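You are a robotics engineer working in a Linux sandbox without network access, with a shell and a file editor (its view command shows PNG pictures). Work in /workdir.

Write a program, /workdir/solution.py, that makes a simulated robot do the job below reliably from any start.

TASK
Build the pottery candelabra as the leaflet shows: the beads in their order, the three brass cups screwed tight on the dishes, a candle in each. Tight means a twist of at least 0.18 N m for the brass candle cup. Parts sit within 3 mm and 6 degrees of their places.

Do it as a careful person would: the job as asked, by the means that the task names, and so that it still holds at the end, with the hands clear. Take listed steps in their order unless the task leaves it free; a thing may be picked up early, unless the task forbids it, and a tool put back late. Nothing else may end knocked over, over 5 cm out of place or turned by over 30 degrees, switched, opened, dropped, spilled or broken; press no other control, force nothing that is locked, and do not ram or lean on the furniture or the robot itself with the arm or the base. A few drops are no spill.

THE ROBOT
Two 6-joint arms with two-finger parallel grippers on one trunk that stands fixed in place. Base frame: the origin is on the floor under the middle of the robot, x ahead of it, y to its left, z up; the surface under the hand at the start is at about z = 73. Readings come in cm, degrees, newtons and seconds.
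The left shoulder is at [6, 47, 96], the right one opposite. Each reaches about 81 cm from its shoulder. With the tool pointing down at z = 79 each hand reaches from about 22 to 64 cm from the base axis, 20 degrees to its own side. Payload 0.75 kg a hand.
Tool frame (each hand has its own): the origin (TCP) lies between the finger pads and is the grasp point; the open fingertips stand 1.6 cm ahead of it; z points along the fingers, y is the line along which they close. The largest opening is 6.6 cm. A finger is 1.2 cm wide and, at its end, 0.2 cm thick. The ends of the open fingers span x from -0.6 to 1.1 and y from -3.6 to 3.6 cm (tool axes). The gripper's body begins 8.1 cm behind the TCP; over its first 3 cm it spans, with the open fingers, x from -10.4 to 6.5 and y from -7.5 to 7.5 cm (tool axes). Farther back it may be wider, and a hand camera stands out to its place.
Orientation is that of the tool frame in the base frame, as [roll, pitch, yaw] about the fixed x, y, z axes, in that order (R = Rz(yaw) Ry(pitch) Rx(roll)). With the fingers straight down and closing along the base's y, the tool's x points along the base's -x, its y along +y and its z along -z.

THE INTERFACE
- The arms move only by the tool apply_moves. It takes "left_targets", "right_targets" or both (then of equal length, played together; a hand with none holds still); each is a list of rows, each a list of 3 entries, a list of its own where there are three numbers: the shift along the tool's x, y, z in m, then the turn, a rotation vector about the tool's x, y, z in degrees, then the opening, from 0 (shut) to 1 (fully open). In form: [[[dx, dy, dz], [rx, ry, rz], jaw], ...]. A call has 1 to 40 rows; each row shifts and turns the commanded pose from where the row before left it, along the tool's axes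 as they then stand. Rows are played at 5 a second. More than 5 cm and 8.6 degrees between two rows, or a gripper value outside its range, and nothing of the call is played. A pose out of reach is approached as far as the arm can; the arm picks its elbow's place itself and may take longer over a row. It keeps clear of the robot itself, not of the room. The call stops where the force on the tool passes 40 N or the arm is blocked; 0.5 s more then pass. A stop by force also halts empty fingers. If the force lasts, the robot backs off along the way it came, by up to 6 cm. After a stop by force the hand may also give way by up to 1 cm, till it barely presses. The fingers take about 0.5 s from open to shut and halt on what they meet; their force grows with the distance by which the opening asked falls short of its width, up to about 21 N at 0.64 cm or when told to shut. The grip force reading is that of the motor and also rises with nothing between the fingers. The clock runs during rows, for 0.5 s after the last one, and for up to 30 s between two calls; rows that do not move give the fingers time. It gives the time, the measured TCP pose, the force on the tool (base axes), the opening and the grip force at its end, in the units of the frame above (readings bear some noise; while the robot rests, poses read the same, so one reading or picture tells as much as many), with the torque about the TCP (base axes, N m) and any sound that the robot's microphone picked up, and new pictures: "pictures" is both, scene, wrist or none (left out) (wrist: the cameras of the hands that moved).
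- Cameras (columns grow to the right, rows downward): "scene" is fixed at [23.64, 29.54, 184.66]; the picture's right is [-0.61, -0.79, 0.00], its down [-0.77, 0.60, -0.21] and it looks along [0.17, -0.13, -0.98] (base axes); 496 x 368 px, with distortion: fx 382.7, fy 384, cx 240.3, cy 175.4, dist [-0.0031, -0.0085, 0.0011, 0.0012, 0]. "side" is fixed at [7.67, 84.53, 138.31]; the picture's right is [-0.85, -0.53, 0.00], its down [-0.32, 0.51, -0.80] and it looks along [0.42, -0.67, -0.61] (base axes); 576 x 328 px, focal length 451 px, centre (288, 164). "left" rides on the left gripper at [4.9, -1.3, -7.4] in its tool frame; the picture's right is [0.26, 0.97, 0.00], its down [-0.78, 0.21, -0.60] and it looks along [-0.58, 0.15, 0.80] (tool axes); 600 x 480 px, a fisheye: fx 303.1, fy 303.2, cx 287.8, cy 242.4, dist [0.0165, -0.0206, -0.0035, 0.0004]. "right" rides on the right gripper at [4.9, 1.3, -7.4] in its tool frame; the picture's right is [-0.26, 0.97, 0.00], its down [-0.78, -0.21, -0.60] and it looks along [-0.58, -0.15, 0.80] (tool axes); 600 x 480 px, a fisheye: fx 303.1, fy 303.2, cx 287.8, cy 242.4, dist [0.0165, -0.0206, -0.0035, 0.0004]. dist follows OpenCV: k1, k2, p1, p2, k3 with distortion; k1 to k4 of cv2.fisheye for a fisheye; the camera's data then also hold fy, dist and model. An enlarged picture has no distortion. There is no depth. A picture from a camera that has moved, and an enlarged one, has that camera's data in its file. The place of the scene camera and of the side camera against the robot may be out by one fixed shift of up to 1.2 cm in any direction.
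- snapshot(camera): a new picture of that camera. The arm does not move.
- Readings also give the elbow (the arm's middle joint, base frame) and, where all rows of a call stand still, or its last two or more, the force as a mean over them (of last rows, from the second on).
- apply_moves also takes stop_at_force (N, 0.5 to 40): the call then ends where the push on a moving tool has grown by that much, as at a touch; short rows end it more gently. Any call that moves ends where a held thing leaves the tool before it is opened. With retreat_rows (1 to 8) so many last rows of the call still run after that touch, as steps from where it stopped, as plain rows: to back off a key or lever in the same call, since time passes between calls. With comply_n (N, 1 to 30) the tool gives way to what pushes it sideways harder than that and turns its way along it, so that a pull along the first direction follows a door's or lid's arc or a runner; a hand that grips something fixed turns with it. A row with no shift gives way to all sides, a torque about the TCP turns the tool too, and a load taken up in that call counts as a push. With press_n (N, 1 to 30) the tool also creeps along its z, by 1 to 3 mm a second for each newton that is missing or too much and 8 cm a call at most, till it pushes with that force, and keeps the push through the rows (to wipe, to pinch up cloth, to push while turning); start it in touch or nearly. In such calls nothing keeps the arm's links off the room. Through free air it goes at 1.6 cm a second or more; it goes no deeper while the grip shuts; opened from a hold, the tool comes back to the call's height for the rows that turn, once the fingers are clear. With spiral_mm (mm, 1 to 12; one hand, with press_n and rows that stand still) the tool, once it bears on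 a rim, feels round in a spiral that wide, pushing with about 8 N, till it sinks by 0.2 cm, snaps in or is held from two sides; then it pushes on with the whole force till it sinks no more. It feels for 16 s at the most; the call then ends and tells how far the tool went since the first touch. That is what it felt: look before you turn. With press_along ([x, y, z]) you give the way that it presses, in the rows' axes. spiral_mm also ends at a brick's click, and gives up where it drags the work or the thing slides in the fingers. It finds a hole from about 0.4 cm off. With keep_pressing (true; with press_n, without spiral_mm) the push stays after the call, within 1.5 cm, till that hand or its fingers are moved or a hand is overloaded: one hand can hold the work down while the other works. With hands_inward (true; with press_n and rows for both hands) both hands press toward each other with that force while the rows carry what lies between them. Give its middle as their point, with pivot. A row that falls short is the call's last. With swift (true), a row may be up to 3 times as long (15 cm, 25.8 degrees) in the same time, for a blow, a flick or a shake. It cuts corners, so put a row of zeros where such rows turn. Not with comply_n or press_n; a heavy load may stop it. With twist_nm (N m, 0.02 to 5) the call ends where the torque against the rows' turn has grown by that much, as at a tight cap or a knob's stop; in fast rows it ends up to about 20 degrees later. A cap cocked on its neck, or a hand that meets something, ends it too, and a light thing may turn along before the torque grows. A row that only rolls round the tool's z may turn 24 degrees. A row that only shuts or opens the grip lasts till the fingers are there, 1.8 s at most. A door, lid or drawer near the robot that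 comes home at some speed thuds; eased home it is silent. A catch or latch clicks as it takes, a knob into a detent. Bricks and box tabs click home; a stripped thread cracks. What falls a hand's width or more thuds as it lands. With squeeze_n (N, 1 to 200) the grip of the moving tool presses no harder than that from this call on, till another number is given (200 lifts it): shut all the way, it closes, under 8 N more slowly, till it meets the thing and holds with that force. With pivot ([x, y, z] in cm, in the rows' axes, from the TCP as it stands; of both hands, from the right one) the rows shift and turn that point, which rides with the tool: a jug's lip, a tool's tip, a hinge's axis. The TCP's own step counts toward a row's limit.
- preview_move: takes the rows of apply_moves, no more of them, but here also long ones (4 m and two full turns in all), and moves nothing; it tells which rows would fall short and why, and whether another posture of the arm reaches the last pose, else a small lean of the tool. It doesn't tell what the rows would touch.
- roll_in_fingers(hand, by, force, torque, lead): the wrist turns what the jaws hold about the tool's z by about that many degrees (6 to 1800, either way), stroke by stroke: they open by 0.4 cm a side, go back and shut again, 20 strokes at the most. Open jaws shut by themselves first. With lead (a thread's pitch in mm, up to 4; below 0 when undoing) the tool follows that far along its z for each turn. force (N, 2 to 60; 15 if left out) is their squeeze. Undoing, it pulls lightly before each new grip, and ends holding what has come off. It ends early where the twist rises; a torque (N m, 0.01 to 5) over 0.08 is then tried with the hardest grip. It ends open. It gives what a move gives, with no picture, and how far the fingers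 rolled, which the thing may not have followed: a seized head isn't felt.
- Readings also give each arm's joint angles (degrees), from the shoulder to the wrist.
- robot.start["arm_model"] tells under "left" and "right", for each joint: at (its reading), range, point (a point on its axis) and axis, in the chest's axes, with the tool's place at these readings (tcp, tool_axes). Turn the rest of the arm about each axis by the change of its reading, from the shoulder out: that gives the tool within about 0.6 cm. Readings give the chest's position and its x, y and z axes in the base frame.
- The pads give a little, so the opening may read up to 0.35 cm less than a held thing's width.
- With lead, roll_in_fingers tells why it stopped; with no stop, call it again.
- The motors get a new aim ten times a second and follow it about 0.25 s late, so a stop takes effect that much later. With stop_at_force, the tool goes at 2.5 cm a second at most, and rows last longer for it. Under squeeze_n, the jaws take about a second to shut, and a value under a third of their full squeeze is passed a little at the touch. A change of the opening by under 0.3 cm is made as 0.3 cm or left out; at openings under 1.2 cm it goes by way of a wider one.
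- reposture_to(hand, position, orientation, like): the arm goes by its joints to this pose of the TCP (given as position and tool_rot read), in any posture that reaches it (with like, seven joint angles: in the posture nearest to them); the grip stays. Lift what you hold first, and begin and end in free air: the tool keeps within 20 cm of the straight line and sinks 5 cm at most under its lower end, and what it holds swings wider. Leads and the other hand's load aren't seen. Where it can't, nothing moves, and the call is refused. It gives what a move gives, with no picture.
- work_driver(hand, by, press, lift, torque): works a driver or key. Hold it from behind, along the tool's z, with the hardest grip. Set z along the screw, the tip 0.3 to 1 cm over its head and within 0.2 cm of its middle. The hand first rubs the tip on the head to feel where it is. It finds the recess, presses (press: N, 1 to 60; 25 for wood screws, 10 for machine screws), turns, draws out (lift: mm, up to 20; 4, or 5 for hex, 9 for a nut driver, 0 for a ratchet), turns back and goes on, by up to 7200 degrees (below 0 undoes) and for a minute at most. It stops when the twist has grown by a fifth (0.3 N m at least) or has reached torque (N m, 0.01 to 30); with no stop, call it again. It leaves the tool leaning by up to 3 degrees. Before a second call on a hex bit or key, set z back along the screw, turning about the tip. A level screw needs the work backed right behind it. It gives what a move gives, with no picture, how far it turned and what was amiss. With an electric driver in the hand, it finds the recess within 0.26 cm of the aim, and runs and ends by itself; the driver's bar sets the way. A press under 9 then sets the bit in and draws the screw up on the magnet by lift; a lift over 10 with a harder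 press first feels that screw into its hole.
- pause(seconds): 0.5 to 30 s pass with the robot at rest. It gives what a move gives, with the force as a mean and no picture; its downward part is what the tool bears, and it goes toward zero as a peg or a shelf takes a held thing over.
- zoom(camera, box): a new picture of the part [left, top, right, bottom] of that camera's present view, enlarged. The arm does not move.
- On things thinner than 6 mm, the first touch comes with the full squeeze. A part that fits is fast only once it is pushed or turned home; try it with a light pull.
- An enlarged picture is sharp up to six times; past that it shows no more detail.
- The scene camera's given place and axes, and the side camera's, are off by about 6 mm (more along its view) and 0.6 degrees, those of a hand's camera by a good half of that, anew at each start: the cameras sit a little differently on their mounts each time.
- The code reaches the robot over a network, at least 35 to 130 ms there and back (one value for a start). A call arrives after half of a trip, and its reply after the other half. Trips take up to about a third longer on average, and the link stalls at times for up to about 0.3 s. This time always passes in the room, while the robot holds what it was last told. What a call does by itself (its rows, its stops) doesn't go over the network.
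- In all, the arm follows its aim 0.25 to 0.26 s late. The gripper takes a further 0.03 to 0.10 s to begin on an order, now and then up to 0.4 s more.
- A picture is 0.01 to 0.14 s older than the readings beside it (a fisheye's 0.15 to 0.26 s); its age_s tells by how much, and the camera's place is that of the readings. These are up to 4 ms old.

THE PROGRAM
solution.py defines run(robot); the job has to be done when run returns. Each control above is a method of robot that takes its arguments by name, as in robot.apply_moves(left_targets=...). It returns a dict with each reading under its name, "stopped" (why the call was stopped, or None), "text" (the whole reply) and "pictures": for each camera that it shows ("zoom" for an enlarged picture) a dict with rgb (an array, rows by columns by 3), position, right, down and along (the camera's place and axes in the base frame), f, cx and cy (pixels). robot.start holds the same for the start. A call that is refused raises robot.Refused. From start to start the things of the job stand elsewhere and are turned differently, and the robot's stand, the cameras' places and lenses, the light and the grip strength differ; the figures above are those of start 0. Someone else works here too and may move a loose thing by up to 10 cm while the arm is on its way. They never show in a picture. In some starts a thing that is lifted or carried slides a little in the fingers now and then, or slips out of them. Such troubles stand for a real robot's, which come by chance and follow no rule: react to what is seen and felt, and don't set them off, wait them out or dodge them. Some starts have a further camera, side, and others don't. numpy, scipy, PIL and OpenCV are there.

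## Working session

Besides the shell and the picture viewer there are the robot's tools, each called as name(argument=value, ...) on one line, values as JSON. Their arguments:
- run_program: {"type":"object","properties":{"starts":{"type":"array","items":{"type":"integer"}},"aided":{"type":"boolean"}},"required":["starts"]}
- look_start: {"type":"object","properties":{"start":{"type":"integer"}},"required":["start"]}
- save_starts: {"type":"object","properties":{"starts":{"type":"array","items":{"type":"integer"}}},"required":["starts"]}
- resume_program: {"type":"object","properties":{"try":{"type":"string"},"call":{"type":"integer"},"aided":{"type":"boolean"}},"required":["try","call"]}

Start 0 reads:
time_s: 0.0
left_position: [35.25, 22.63, 107.26]
left_tool_rot: [179.2, -0.9, 179.9]
left_wrist_force: [1.0, -0.1, 0.2]
left_moment: [0.01, 0.0, -0.01]
left_finger_gap: 6.61
left_grasp_force: 0.1
left_joint angles: [39.8, 5.0, 0.0, 81.5, 0.0, 94.7, 39.7]
left_elbow: [12.59, 41.5, 125.4]
right_position: [33.36, -11.42, 99.74]
right_tool_rot: [-179.0, -0.8, -179.8]
right_wrist_force: [-0.3, 0.8, -0.2]
right_moment: [-0.01, 0.01, 0.04]
right_finger_gap: 6.61
right_grasp_force: 0.0
right_joint angles: [52.4, 19.1, 0.0, 76.0, 0.1, 86.1, 52.1]
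right_elbow: [15.4, -34.8, 122.41]
chest position: [0.01, 0.01, 96.01]
chest axes: [[1.0, 0.0, 0.0], [0.0, 1.0, 0.0], [0.0, 0.0, 1.0]]
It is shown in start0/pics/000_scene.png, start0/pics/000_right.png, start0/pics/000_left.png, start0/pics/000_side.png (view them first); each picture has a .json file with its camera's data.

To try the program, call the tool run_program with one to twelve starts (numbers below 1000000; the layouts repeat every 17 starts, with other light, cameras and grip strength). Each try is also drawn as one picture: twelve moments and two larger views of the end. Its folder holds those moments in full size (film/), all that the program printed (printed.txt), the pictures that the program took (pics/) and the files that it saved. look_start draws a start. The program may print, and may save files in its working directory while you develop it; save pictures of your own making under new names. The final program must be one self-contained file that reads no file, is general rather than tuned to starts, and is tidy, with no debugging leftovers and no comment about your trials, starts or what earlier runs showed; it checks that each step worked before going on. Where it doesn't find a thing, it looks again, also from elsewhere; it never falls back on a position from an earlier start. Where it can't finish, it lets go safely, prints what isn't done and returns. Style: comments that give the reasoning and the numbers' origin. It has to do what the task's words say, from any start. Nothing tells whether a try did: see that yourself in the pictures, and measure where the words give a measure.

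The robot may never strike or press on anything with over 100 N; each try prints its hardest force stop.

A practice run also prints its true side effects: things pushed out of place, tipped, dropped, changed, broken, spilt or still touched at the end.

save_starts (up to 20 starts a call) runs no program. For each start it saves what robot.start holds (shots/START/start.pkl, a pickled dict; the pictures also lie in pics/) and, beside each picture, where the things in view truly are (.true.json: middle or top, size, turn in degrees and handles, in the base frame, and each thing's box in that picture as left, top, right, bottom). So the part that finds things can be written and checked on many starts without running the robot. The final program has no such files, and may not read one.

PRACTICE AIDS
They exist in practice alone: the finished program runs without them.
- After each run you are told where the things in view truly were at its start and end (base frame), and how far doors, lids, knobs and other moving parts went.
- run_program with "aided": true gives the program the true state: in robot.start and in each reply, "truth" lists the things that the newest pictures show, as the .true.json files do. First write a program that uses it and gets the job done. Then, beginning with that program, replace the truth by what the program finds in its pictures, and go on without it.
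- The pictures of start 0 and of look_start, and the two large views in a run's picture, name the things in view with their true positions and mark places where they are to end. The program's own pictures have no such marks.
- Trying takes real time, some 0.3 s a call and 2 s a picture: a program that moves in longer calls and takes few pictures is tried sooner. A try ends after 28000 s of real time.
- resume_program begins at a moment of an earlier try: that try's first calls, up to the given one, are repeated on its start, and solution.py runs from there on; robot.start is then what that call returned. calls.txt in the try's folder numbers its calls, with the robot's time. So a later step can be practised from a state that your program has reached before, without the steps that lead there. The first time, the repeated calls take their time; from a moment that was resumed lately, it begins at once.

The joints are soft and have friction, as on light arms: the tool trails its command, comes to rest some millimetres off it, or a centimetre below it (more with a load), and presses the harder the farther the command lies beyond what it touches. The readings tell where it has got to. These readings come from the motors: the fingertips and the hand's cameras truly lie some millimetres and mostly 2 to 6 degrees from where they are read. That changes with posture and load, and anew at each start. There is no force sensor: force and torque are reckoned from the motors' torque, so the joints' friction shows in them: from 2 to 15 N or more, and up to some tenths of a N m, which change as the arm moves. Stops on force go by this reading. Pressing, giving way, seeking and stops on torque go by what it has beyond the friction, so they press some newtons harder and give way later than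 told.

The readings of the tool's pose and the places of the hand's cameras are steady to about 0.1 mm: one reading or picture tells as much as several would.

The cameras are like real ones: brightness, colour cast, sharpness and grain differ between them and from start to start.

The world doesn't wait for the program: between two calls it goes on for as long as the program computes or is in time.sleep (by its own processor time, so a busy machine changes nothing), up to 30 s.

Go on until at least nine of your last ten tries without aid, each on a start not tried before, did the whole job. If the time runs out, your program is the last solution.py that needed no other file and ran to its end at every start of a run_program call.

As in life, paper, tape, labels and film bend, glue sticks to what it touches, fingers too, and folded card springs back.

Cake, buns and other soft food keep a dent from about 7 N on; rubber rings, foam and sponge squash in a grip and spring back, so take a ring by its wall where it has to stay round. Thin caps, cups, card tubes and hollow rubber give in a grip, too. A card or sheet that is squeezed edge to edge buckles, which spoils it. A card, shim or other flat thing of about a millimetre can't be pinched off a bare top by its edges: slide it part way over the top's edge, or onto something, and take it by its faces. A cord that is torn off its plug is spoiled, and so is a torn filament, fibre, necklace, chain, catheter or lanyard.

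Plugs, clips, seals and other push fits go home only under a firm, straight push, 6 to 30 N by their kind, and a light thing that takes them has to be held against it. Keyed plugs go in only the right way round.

```bash
cd /workdir; ls -laR . | head -60; nproc; free -g; python3 -V; python3 -c "import cv2, scipy, numpy; print(cv2.__version__, scipy.__version__, numpy.__version__)"
```

```text
.:
total 16
drwxr-xr-x  4 agent agent 4096 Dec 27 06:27 .
drwxr-xr-x 22 root  root  4096 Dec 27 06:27 ..
drwxr-xr-x  2 agent agent 4096 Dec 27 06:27 pics
drwxr-xr-x  3 agent agent 4096 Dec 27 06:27 start0

./pics:
total 8
drwxr-xr-x 2 agent agent 4096 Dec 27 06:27 .
drwxr-xr-x 4 agent agent 4096 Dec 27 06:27 ..

./start0:
total 12
drwxr-xr-x 3 agent agent 4096 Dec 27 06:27 .
drwxr-xr-x 4 agent agent 4096 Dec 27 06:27 ..
drwxr-xr-x 2 agent agent 4096 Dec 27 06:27 pics

./start0/pics:
total 1412
drwxr-xr-x 2 agent agent   4096 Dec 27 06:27 .
drwxr-xr-x 3 agent agent   4096 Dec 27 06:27 ..
-rw-r--r-- 1 agent agent    273 Jan  1  1970 000_left.json
-rw-r--r-- 1 agent agent 468347 Jan  1  1970 000_left.png
-rw-r--r-- 1 agent agent    275 Jan  1  1970 000_right.json
-rw-r--r-- 1 agent agent 355277 Jan  1  1970 000_right.png
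-rw-r--r-- 1 agent agent    276 Jan  1  1970 000_scene.json
-rw-r--r-- 1 agent agent 296885 Jan  1  1970 000_scene.png
-rw-r--r-- 1 agent agent    195 Jan  1  1970 000_side.json
-rw-r--r-- 1 agent agent 293321 Jan  1  1970 000_side.png
2
               total        used        free      shared  buff/cache   available
Mem:               3           0           3           0           0           3
Swap:              0           0           0
Python 3.13.15
4.12.0 1.16.1 2.3.5
```

View /workdir/start0/pics/000_scene.png

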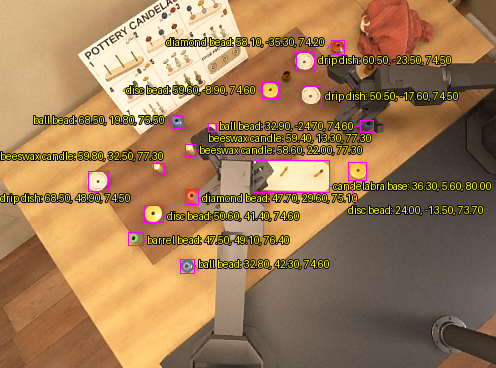

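View /workdir/start0/pics/000_right.png

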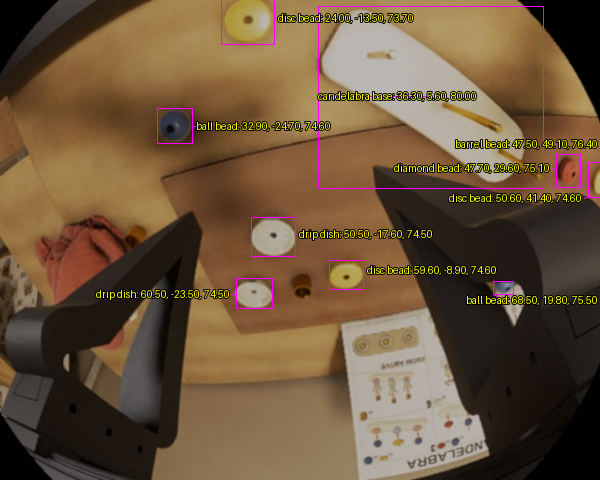

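View /workdir/start0/pics/000_left.png

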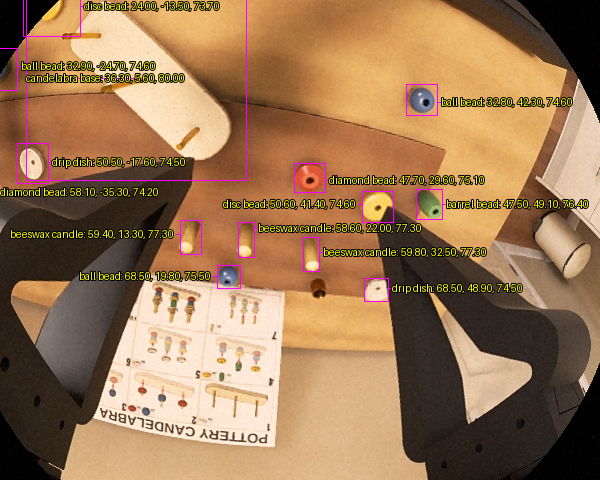

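View /workdir/start0/pics/000_side.png

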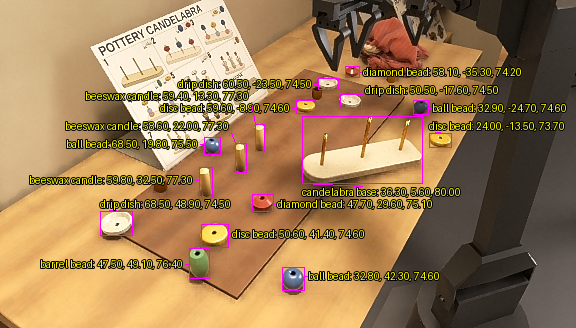

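save_starts(starts=[0,1,2,3,4,5,6,7,8,9,10,11,12,13,14,15,16])

```text
shots/0: start.pkl, pics/000_scene.true.json, pics/000_right.true.json, pics/000_left.true.json, pics/000_side.true.json
shots/1: start.pkl, pics/000_scene.true.json, pics/000_right.true.json, pics/000_left.true.json, pics/000_side.true.json
shots/2: start.pkl, pics/000_scene.true.json, pics/000_right.true.json, pics/000_left.true.json, pics/000_side.true.json
shots/3: start.pkl, pics/000_scene.true.json, pics/000_right.true.json, pics/000_left.true.json, pics/000_side.true.json
shots/4: start.pkl, pics/000_scene.true.json, pics/000_right.true.json, pics/000_left.true.json, pics/000_side.true.json
shots/5: start.pkl, pics/000_scene.true.json, pics/000_right.true.json, pics/000_left.true.json, pics/000_side.true.json
shots/6: start.pkl, pics/000_scene.true.json, pics/000_right.true.json, pics/000_left.true.json, pics/000_side.true.json
shots/7: start.pkl, pics/000_scene.true.json, pics/000_right.true.json, pics/000_left.true.json, pics/000_side.true.json
shots/8: start.pkl, pics/000_scene.true.json, pics/000_right.true.json, pics/000_left.true.json, pics/000_side.true.json
shots/9: start.pkl, pics/000_scene.true.json, pics/000_right.true.json, pics/000_left.true.json, pics/000_side.true.json
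shots/10: start.pkl, pics/000_scene.true.json, pics/000_right.true.json, pics/000_left.true.json, pics/000_side.true.json
shots/11: start.pkl, pics/000_scene.true.json, pics/000_right.true.json, pics/000_left.true.json, pics/000_side.true.json
shots/12: start.pkl, pics/000_scene.true.json, pics/000_right.true.json, pics/000_left.true.json, pics/000_side.true.json
shots/13: start.pkl, pics/000_scene.true.json, pics/000_right.true.json, pics/000_left.true.json, pics/000_side.true.json
shots/14: start.pkl, pics/000_scene.true.json, pics/000_right.true.json, pics/000_left.true.json, pics/000_side.true.json
shots/15: start.pkl, pics/000_scene.true.json, pics/000_right.true.json, pics/000_left.true.json, pics/000_side.true.json
shots/16: start.pkl, pics/000_scene.true.json, pics/000_right.true.json, pics/000_left.true.json, pics/000_side.true.json
```

```bash
cd /workdir; cat start0/pics/*.json; pip list 2>/dev/null; which gcc g++ cc
```

```text
{"position": [30.45, 21.24, 114.71], "right": [-0.2541, 0.9669, 0.0189], "down": [0.7853, 0.1949, 0.5877], "along": [0.5646, 0.1642, -0.8089], "f": 303.1, "cx": 287.8, "cy": 242.4, "fy": 303.2, "dist": [0.0165, -0.0206, -0.0035, 0.0004], "model": "fisheye", "age_s": 0.211}{"position": [28.58, -9.96, 107.08], "right": [0.2524, 0.9674, -0.0182], "down": [0.7848, -0.1936, 0.5888], "along": [0.5661, -0.1628, -0.8081], "f": 303.1, "cx": 287.8, "cy": 242.4, "fy": 303.2, "dist": [0.0165, -0.0206, -0.0035, 0.0004], "model": "fisheye", "age_s": 0.179}{"position": [23.64, 29.54, 184.66], "right": [-0.6115, -0.7913, 0.0], "down": [-0.7729, 0.5973, -0.2139], "along": [0.1693, -0.1308, -0.9769], "f": 382.7, "cx": 240.3, "cy": 175.4, "fy": 384.0, "dist": [-0.0031, -0.0085, 0.0011, 0.0012, 0], "model": "radial", "age_s": 0.024}{"position": [7.67, 84.53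, 138.31], "right": [-0.8484, -0.5294, 0.0], "down": [-0.3209, 0.5142, -0.7954], "along": [0.421, -0.6748, -0.6061], "f": 450.6, "cx": 288.0, "cy": 164.0, "age_s": 0.046}which: no gcc in (/usr/local/sbin:/usr/local/bin:/usr/sbin:/usr/bin:/sbin:/bin)
which: no g++ in (/usr/local/sbin:/usr/local/bin:/usr/sbin:/usr/bin:/sbin:/bin)
which: no cc in (/usr/local/sbin:/usr/local/bin:/usr/sbin:/usr/bin:/sbin:/bin)
```

```bash
cd /workdir; ls -la shots/0 shots/0/pics; cat shots/0/pics/000_scene.true.json; python3 -c "
import pickle,pprint
d=pickle.load(open('shots/0/start.pkl','rb'))
for k,v in d.items():
    if k=='pictures':
        for c,p in v.items(): print(c,{a:(b if a!='rgb' else b.shape) for a,b in p.items()})
    else: print(k, ':', pprint.pformat(v,width=200))
"; python3 -c "
import pkgutil
print([m.name for m in pkgutil.iter_modules() if 'site-packages' in str(m.module_finder)])"
```

```text
shots/0:
total 2796
drwxr-xr-x  3 agent agent    4096 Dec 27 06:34 .
drwxr-xr-x 19 agent agent    4096 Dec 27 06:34 ..
drwxr-xr-x  2 agent agent    4096 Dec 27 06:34 pics
-rw-r--r--  1 agent agent 2847688 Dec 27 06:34 start.pkl

shots/0/pics:
total 1420
drwxr-xr-x 2 agent agent   4096 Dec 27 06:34 .
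drwxr-xr-x 3 agent agent   4096 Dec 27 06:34 ..
-rw-r--r-- 1 agent agent    273 Jan  1  1970 000_left.json
-rw-r--r-- 1 agent agent 475283 Jan  1  1970 000_left.png
-rw-r--r-- 1 agent agent   2551 Jan  1  1970 000_left.true.json
-rw-r--r-- 1 agent agent    275 Jan  1  1970 000_right.json
-rw-r--r-- 1 agent agent 355257 Jan  1  1970 000_right.png
-rw-r--r-- 1 agent agent   2442 Jan  1  1970 000_right.true.json
-rw-r--r-- 1 agent agent    276 Jan  1  1970 000_scene.json
-rw-r--r-- 1 agent agent 288055 Jan  1  1970 000_scene.png
-rw-r--r-- 1 agent agent   2612 Jan  1  1970 000_scene.true.json
-rw-r--r-- 1 agent agent    195 Jan  1  1970 000_side.json
-rw-r--r-- 1 agent agent 283817 Jan  1  1970 000_side.png
-rw-r--r-- 1 agent agent   2615 Jan  1  1970 000_side.true.json
{"time_s": 0.0, "things": [{"name": "candelabra base", "centre": [36.3, 5.6, 80.0], "size": [28.4, 8.8, 12.9], "yaw": 51.0, "tilt": 3, "foot_top_z": [72.8, 87.2], "box": [253, 160, 329, 192]}, {"name": "diamond bead", "centre": [47.7, 29.6, 75.1], "size": [4.2, 4.2, 2.4], "yaw": 99.0, "tilt": 0, "foot_top_z": [73.9, 76.3], "box": [185, 189, 198, 204]}, {"name": "ball bead", "centre": [32.9, -24.7, 74.6], "size": [3.8, 3.8, 3.2], "yaw": -77.0, "tilt": 0, "foot_top_z": [73.0, 76.2], "box": [360, 120, 373, 132]}, {"name": "disc bead", "centre": [50.6, 41.4, 74.6], "size": [5.0, 5.0, 1.4], "yaw": -59.0, "tilt": 0, "foot_top_z": [73.9, 75.3], "box": [144, 205, 163, 222]}, {"name": "drip dish", "centre": [50.5, -17.6, 74.5], "size": [5.8, 5.8, 1.3], "yaw": 66.0, "tilt": 0, "foot_top_z": [73.9, 75.2], "box": [301, 86, 321, 105]}, {"name": "beeswax candle", "centre": [58.6, 22.0, 77.3], "size": [2.0, 2.0, 6.8], "yaw": 146.0, "tilt": 0, "foot_top_z": [73.9, 80.7], "box": [185, 144, 195, 156]}, {"name": "ball bead", "centre":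 [32.8, 42.3, 74.6], "size": [3.8, 3.8, 3.2], "yaw": -167.0, "tilt": 180, "foot_top_z": [73.0, 76.2], "box": [180, 259, 194, 273]}, {"name": "disc bead", "centre": [59.6, -8.9, 74.6], "size": [5.0, 5.0, 1.4], "yaw": 114.0, "tilt": 0, "foot_top_z": [73.9, 75.3], "box": [262, 82, 278, 98]}, {"name": "barrel bead", "centre": [47.5, 49.1, 76.4], "size": [3.3, 3.3, 5.0], "yaw": 17.0, "tilt": 0, "foot_top_z": [73.9, 78.9], "box": [128, 232, 143, 245]}, {"name": "drip dish", "centre": [60.5, -23.5, 74.5], "size": [5.8, 5.8, 1.3], "yaw": -90.0, "tilt": 0, "foot_top_z": [73.9, 75.2], "box": [296, 52, 314, 71]}, {"name": "beeswax candle", "centre": [59.4, 13.3, 77.3], "size": [2.0, 2.0, 6.8], "yaw": -156.0, "tilt": 0, "foot_top_z": [73.9, 80.7], "box": [208, 123, 216, 131]}, {"name": "diamond bead", "centre": [58.1, -35.3, 74.2], "size": [4.2, 4.2, 2.4], "yaw": 105.0, "tilt": 0, "foot_top_z": [73.0, 75.4], "box": [331, 40, 344, 54]}, {"name": "ball bead", "centre": [68.5, 19.8, 75.5], "size": [3.8, 3.8, 3.2], "yaw": -30.0, "tilt": 0, "foot_top_z": [73.9, 77.1], "box": [171, 116, 183, 128]}, {"name": "disc bead", "centre": [24.0, -13.5, 73.7], "size": [5.0, 5.0, 1.4], "yaw": -58.0, "tilt": 0, "foot_top_z": [73.0, 74.4], "box": [348, 162, 366, 180]}, {"name": "drip dish", "centre": [68.5, 48.9, 74.5], "size": [5.8, 5.8, 1.3], "yaw": -1.0, "tilt": 0, "foot_top_z": [73.9, 75.2], "box": [88, 171, 108, 191]}, {"name": "beeswax candle", "centre": [59.8, 32.5, 77.3], "size": [2.0, 2.0, 6.8], "yaw": 62.0, "tilt": 0, "foot_top_z": [73.9, 80.7], "box": [153, 163, 164, 175]}]}stopped : None
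text : ('time_s: 0.0\n'
 'left_position: [35.25, 22.63, 107.26]\n'
 'left_tool_rot: [179.2, -0.9, 179.9]\n'
 'left_wrist_force: [1.0, -0.1, 0.2]\n'
 'left_moment: [0.01, 0.0, -0.01]\n'
 'left_finger_gap: 6.61\n'
 'left_grasp_force: 0.1\n'
 'left_joint angles: [39.8, 5.0, 0.0, 81.5, 0.0, 94.7, 39.7]\n'
 'left_elbow: [12.59, 41.5, 125.4]\n'
 'right_position: [33.36, -11.42, 99.74]\n'
 'right_tool_rot: [-179.0, -0.8, -179.8]\n'
 'right_wrist_force: [-0.3, 0.8, -0.2]\n'
 'right_moment: [-0.01, 0.01, 0.04]\n'
 'right_finger_gap: 6.61\n'
 'right_grasp_force: 0.0\n'
 'right_joint angles: [52.4, 19.1, 0.0, 76.0, 0.1, 86.1, 52.1]\n'
 'right_elbow: [15.4, -34.8, 122.41]\n'
 'chest position: [0.01, 0.01, 96.01]\n'
 'chest axes: [[1.0, 0.0, 0.0], [0.0, 1.0, 0.0], [0.0, 0.0, 1.0]]')
time_s : 0.0
left_position : [35.25, 22.63, 107.26]
left_tool_rot : [179.2, -0.9, 179.9]
left_wrist_force : [1.0, -0.1, 0.2]
left_moment : [0.01, 0.0, -0.01]
left_finger_gap : 6.61
left_grasp_force : 0.1
left_joint angles : [39.8, 5.0, 0.0, 81.5, 0.0, 94.7, 39.7]
left_elbow : [12.59, 41.5, 125.4]
right_position : [33.36, -11.42, 99.74]
right_tool_rot : [-179.0, -0.8, -179.8]
right_wrist_force : [-0.3, 0.8, -0.2]
right_moment : [-0.01, 0.01, 0.04]
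right_finger_gap : 6.61
right_grasp_force : 0.0
right_joint angles : [52.4, 19.1, 0.0, 76.0, 0.1, 86.1, 52.1]
right_elbow : [15.4, -34.8, 122.41]
chest position : [0.01, 0.01, 96.01]
chest axes : [[1.0, 0.0, 0.0], [0.0, 1.0, 0.0], [0.0, 0.0, 1.0]]
scene {'position': array([ 23.64,  29.54, 184.66]), 'right': array([-0.6115, -0.7913,  0.    ]), 'down': array([-0.7729,  0.5973, -0.2139]), 'along': array([ 0.1693, -0.1308, -0.9769]), 'f': 382.7, 'cx': 240.3, 'cy': 175.4, 'fy': 384.0, 'dist': array([-0.0031, -0.0085,  0.0011,  0.0012,  0.    ]), 'model': 'radial', 'age_s': 0.024, 'rgb': (368, 496, 3)}
right {'position': array([ 28.58,  -9.96, 107.08]), 'right': array([ 0.2524,  0.9674, -0.0182]), 'down': array([ 0.7848, -0.1936,  0.5888]), 'along': array([ 0.5661, -0.1628, -0.8081]), 'f': 303.1, 'cx': 287.8, 'cy': 242.4, 'fy': 303.2, 'dist': array([ 0.0165, -0.0206, -0.0035,  0.0004]), 'model': 'fisheye', 'age_s': 0.179, 'rgb': (480, 600, 3)}
left {'position': array([ 30.45,  21.24, 114.71]), 'right': array([-0.2541,  0.9669,  0.0189]), 'down': array([0.7853, 0.1949, 0.5877]), 'along': array([ 0.5646,  0.1642, -0.8089]), 'f': 303.1, 'cx': 287.8, 'cy': 242.4, 'fy': 303.2, 'dist': array([ 0.0165, -0.0206, -0.0035,  0.0004]), 'model': 'fisheye', 'age_s': 0.211, 'rgb': (480, 600, 3)}
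side {'position': array([  7.67,  84.53, 138.31]), 'right': array([-0.8484, -0.5294,  0.    ]), 'down': array([-0.3209,  0.5142, -0.7954]), 'along': array([ 0.421 , -0.6748, -0.6061]), 'f': 450.6, 'cx': 288.0, 'cy': 164.0, 'age_s': 0.046, 'rgb': (328, 576, 3)}
arm_model : {'left': {'at': [39.83, 5.02, 0.0, 81.46, 0.0, 94.72, 39.72],
          'axis': [[0.0, 0.0, -1.0], [0.6405, 0.7679, 0.0], [0.0, 0.0, 0.0], [0.6405, 0.7679, 0.0], [-0.7665, 0.6393, -0.0615], [0.6405, 0.7679, -0.0001], [0.0161, -0.0133, 0.9998]],
          'point': [[6.0, 47.0, -4.8], [6.0, 47.0, 0.0], [6.0, 47.0, 0.0], [12.57, 41.52, 29.36], [27.9, 28.73, 30.59], [35.56, 22.34, 31.21], [35.4, 22.48, 20.74]],
          'range': [[-175.0, 175.0], [-104.0, 70.0], [0.0, 0.0], [2.0, 178.0], [-175.0, 175.0], [-105.0, 126.0], [-175.0, 175.0]],
          'slides': [False, False, False, False, False, False, False],
          'tcp': [35.25, 22.61, 11.24],
          'tool_axes': [[-0.9999, 0.001, 0.0153], [0.0012, 0.9999, 0.0133], [-0.0153, 0.0133, -0.9998]]},
 'right': {'at': [52.41, 19.11, 0.0, 76.04, 0.06, 86.13, 52.12],
           'axis': [[0.0, 0.0, 1.0], [-0.7924, 0.61, 0.0], [0.0, 0.0, 0.0], [-0.7924, 0.61, 0.0], [0.6076, 0.7892, -0.0897], [-0.7923, 0.6101, 0.001], [-0.0145, -0.0171, -0.9998]],
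           'point': [[6.0, -47.0, -4.81], [6.0, -47.0, 0.0], [6.0, -47.0, 0.0], [15.42, -34.76, 26.4], [27.58, -18.98, 24.6], [33.65, -11.08, 23.71], [33.5, -11.26, 13.23]],
           'range': [[-175.0, 175.0], [-104.0, 70.0], [0.0, 0.0], [2.0, 178.0], [-175.0, 175.0], [-105.0, 126.0], [-175.0, 175.0]],
           'slides': [False, False, False, False, False, False, False],
           'tcp': [33.37, -11.43, 3.74],
           'tool_axes': [[-0.9999, -0.004, 0.0137], [-0.0042, 0.9998, -0.017], [-0.0137, -0.0171, -0.9998]]}}
['OpenGL', 'PIL', 'absl', 'etils', 'fsspec', 'glfw', 'importlib_resources', 'mujoco', 'numpy', 'scipy', 'typing_extensions', 'zipp']
```

```bash
cd /workdir; mkdir -p v; python3 -c "
import cv2, numpy as np
ims=[cv2.imread(f'shots/{i}/pics/000_scene.png') for i in range(17)]
print([im.shape for im in ims])
for k in range(0,17,6):
    g=[cv2.resize(im,(660,490),interpolation=cv2.INTER_CUBIC) for im in ims[k:k+6]]
    while len(g)<6: g.append(np.zeros_like(g[0]))
    cv2.imwrite(f'v/sc{k}.png', np.vstack([np.hstack(g[:3]),np.hstack(g[3:])]))
"; ls shots/*/pics/*side.png
```

```text
[(368, 496, 3), (368, 496, 3), (368, 496, 3), (368, 496, 3), (368, 496, 3), (368, 496, 3), (368, 496, 3), (368, 496, 3), (368, 496, 3), (368, 496, 3), (368, 496, 3), (368, 496, 3), (368, 496, 3), (368, 496, 3), (368, 496, 3), (368, 496, 3), (368, 496, 3)]
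shots/0/pics/000_side.png
shots/1/pics/000_side.png
shots/10/pics/000_side.png
shots/11/pics/000_side.png
shots/12/pics/000_side.png
shots/13/pics/000_side.png
shots/14/pics/000_side.png
shots/15/pics/000_side.png
shots/16/pics/000_side.png
shots/2/pics/000_side.png
shots/3/pics/000_side.png
shots/4/pics/000_side.png
shots/5/pics/000_side.png
shots/6/pics/000_side.png
shots/7/pics/000_side.png
shots/8/pics/000_side.png
shots/9/pics/000_side.png
```

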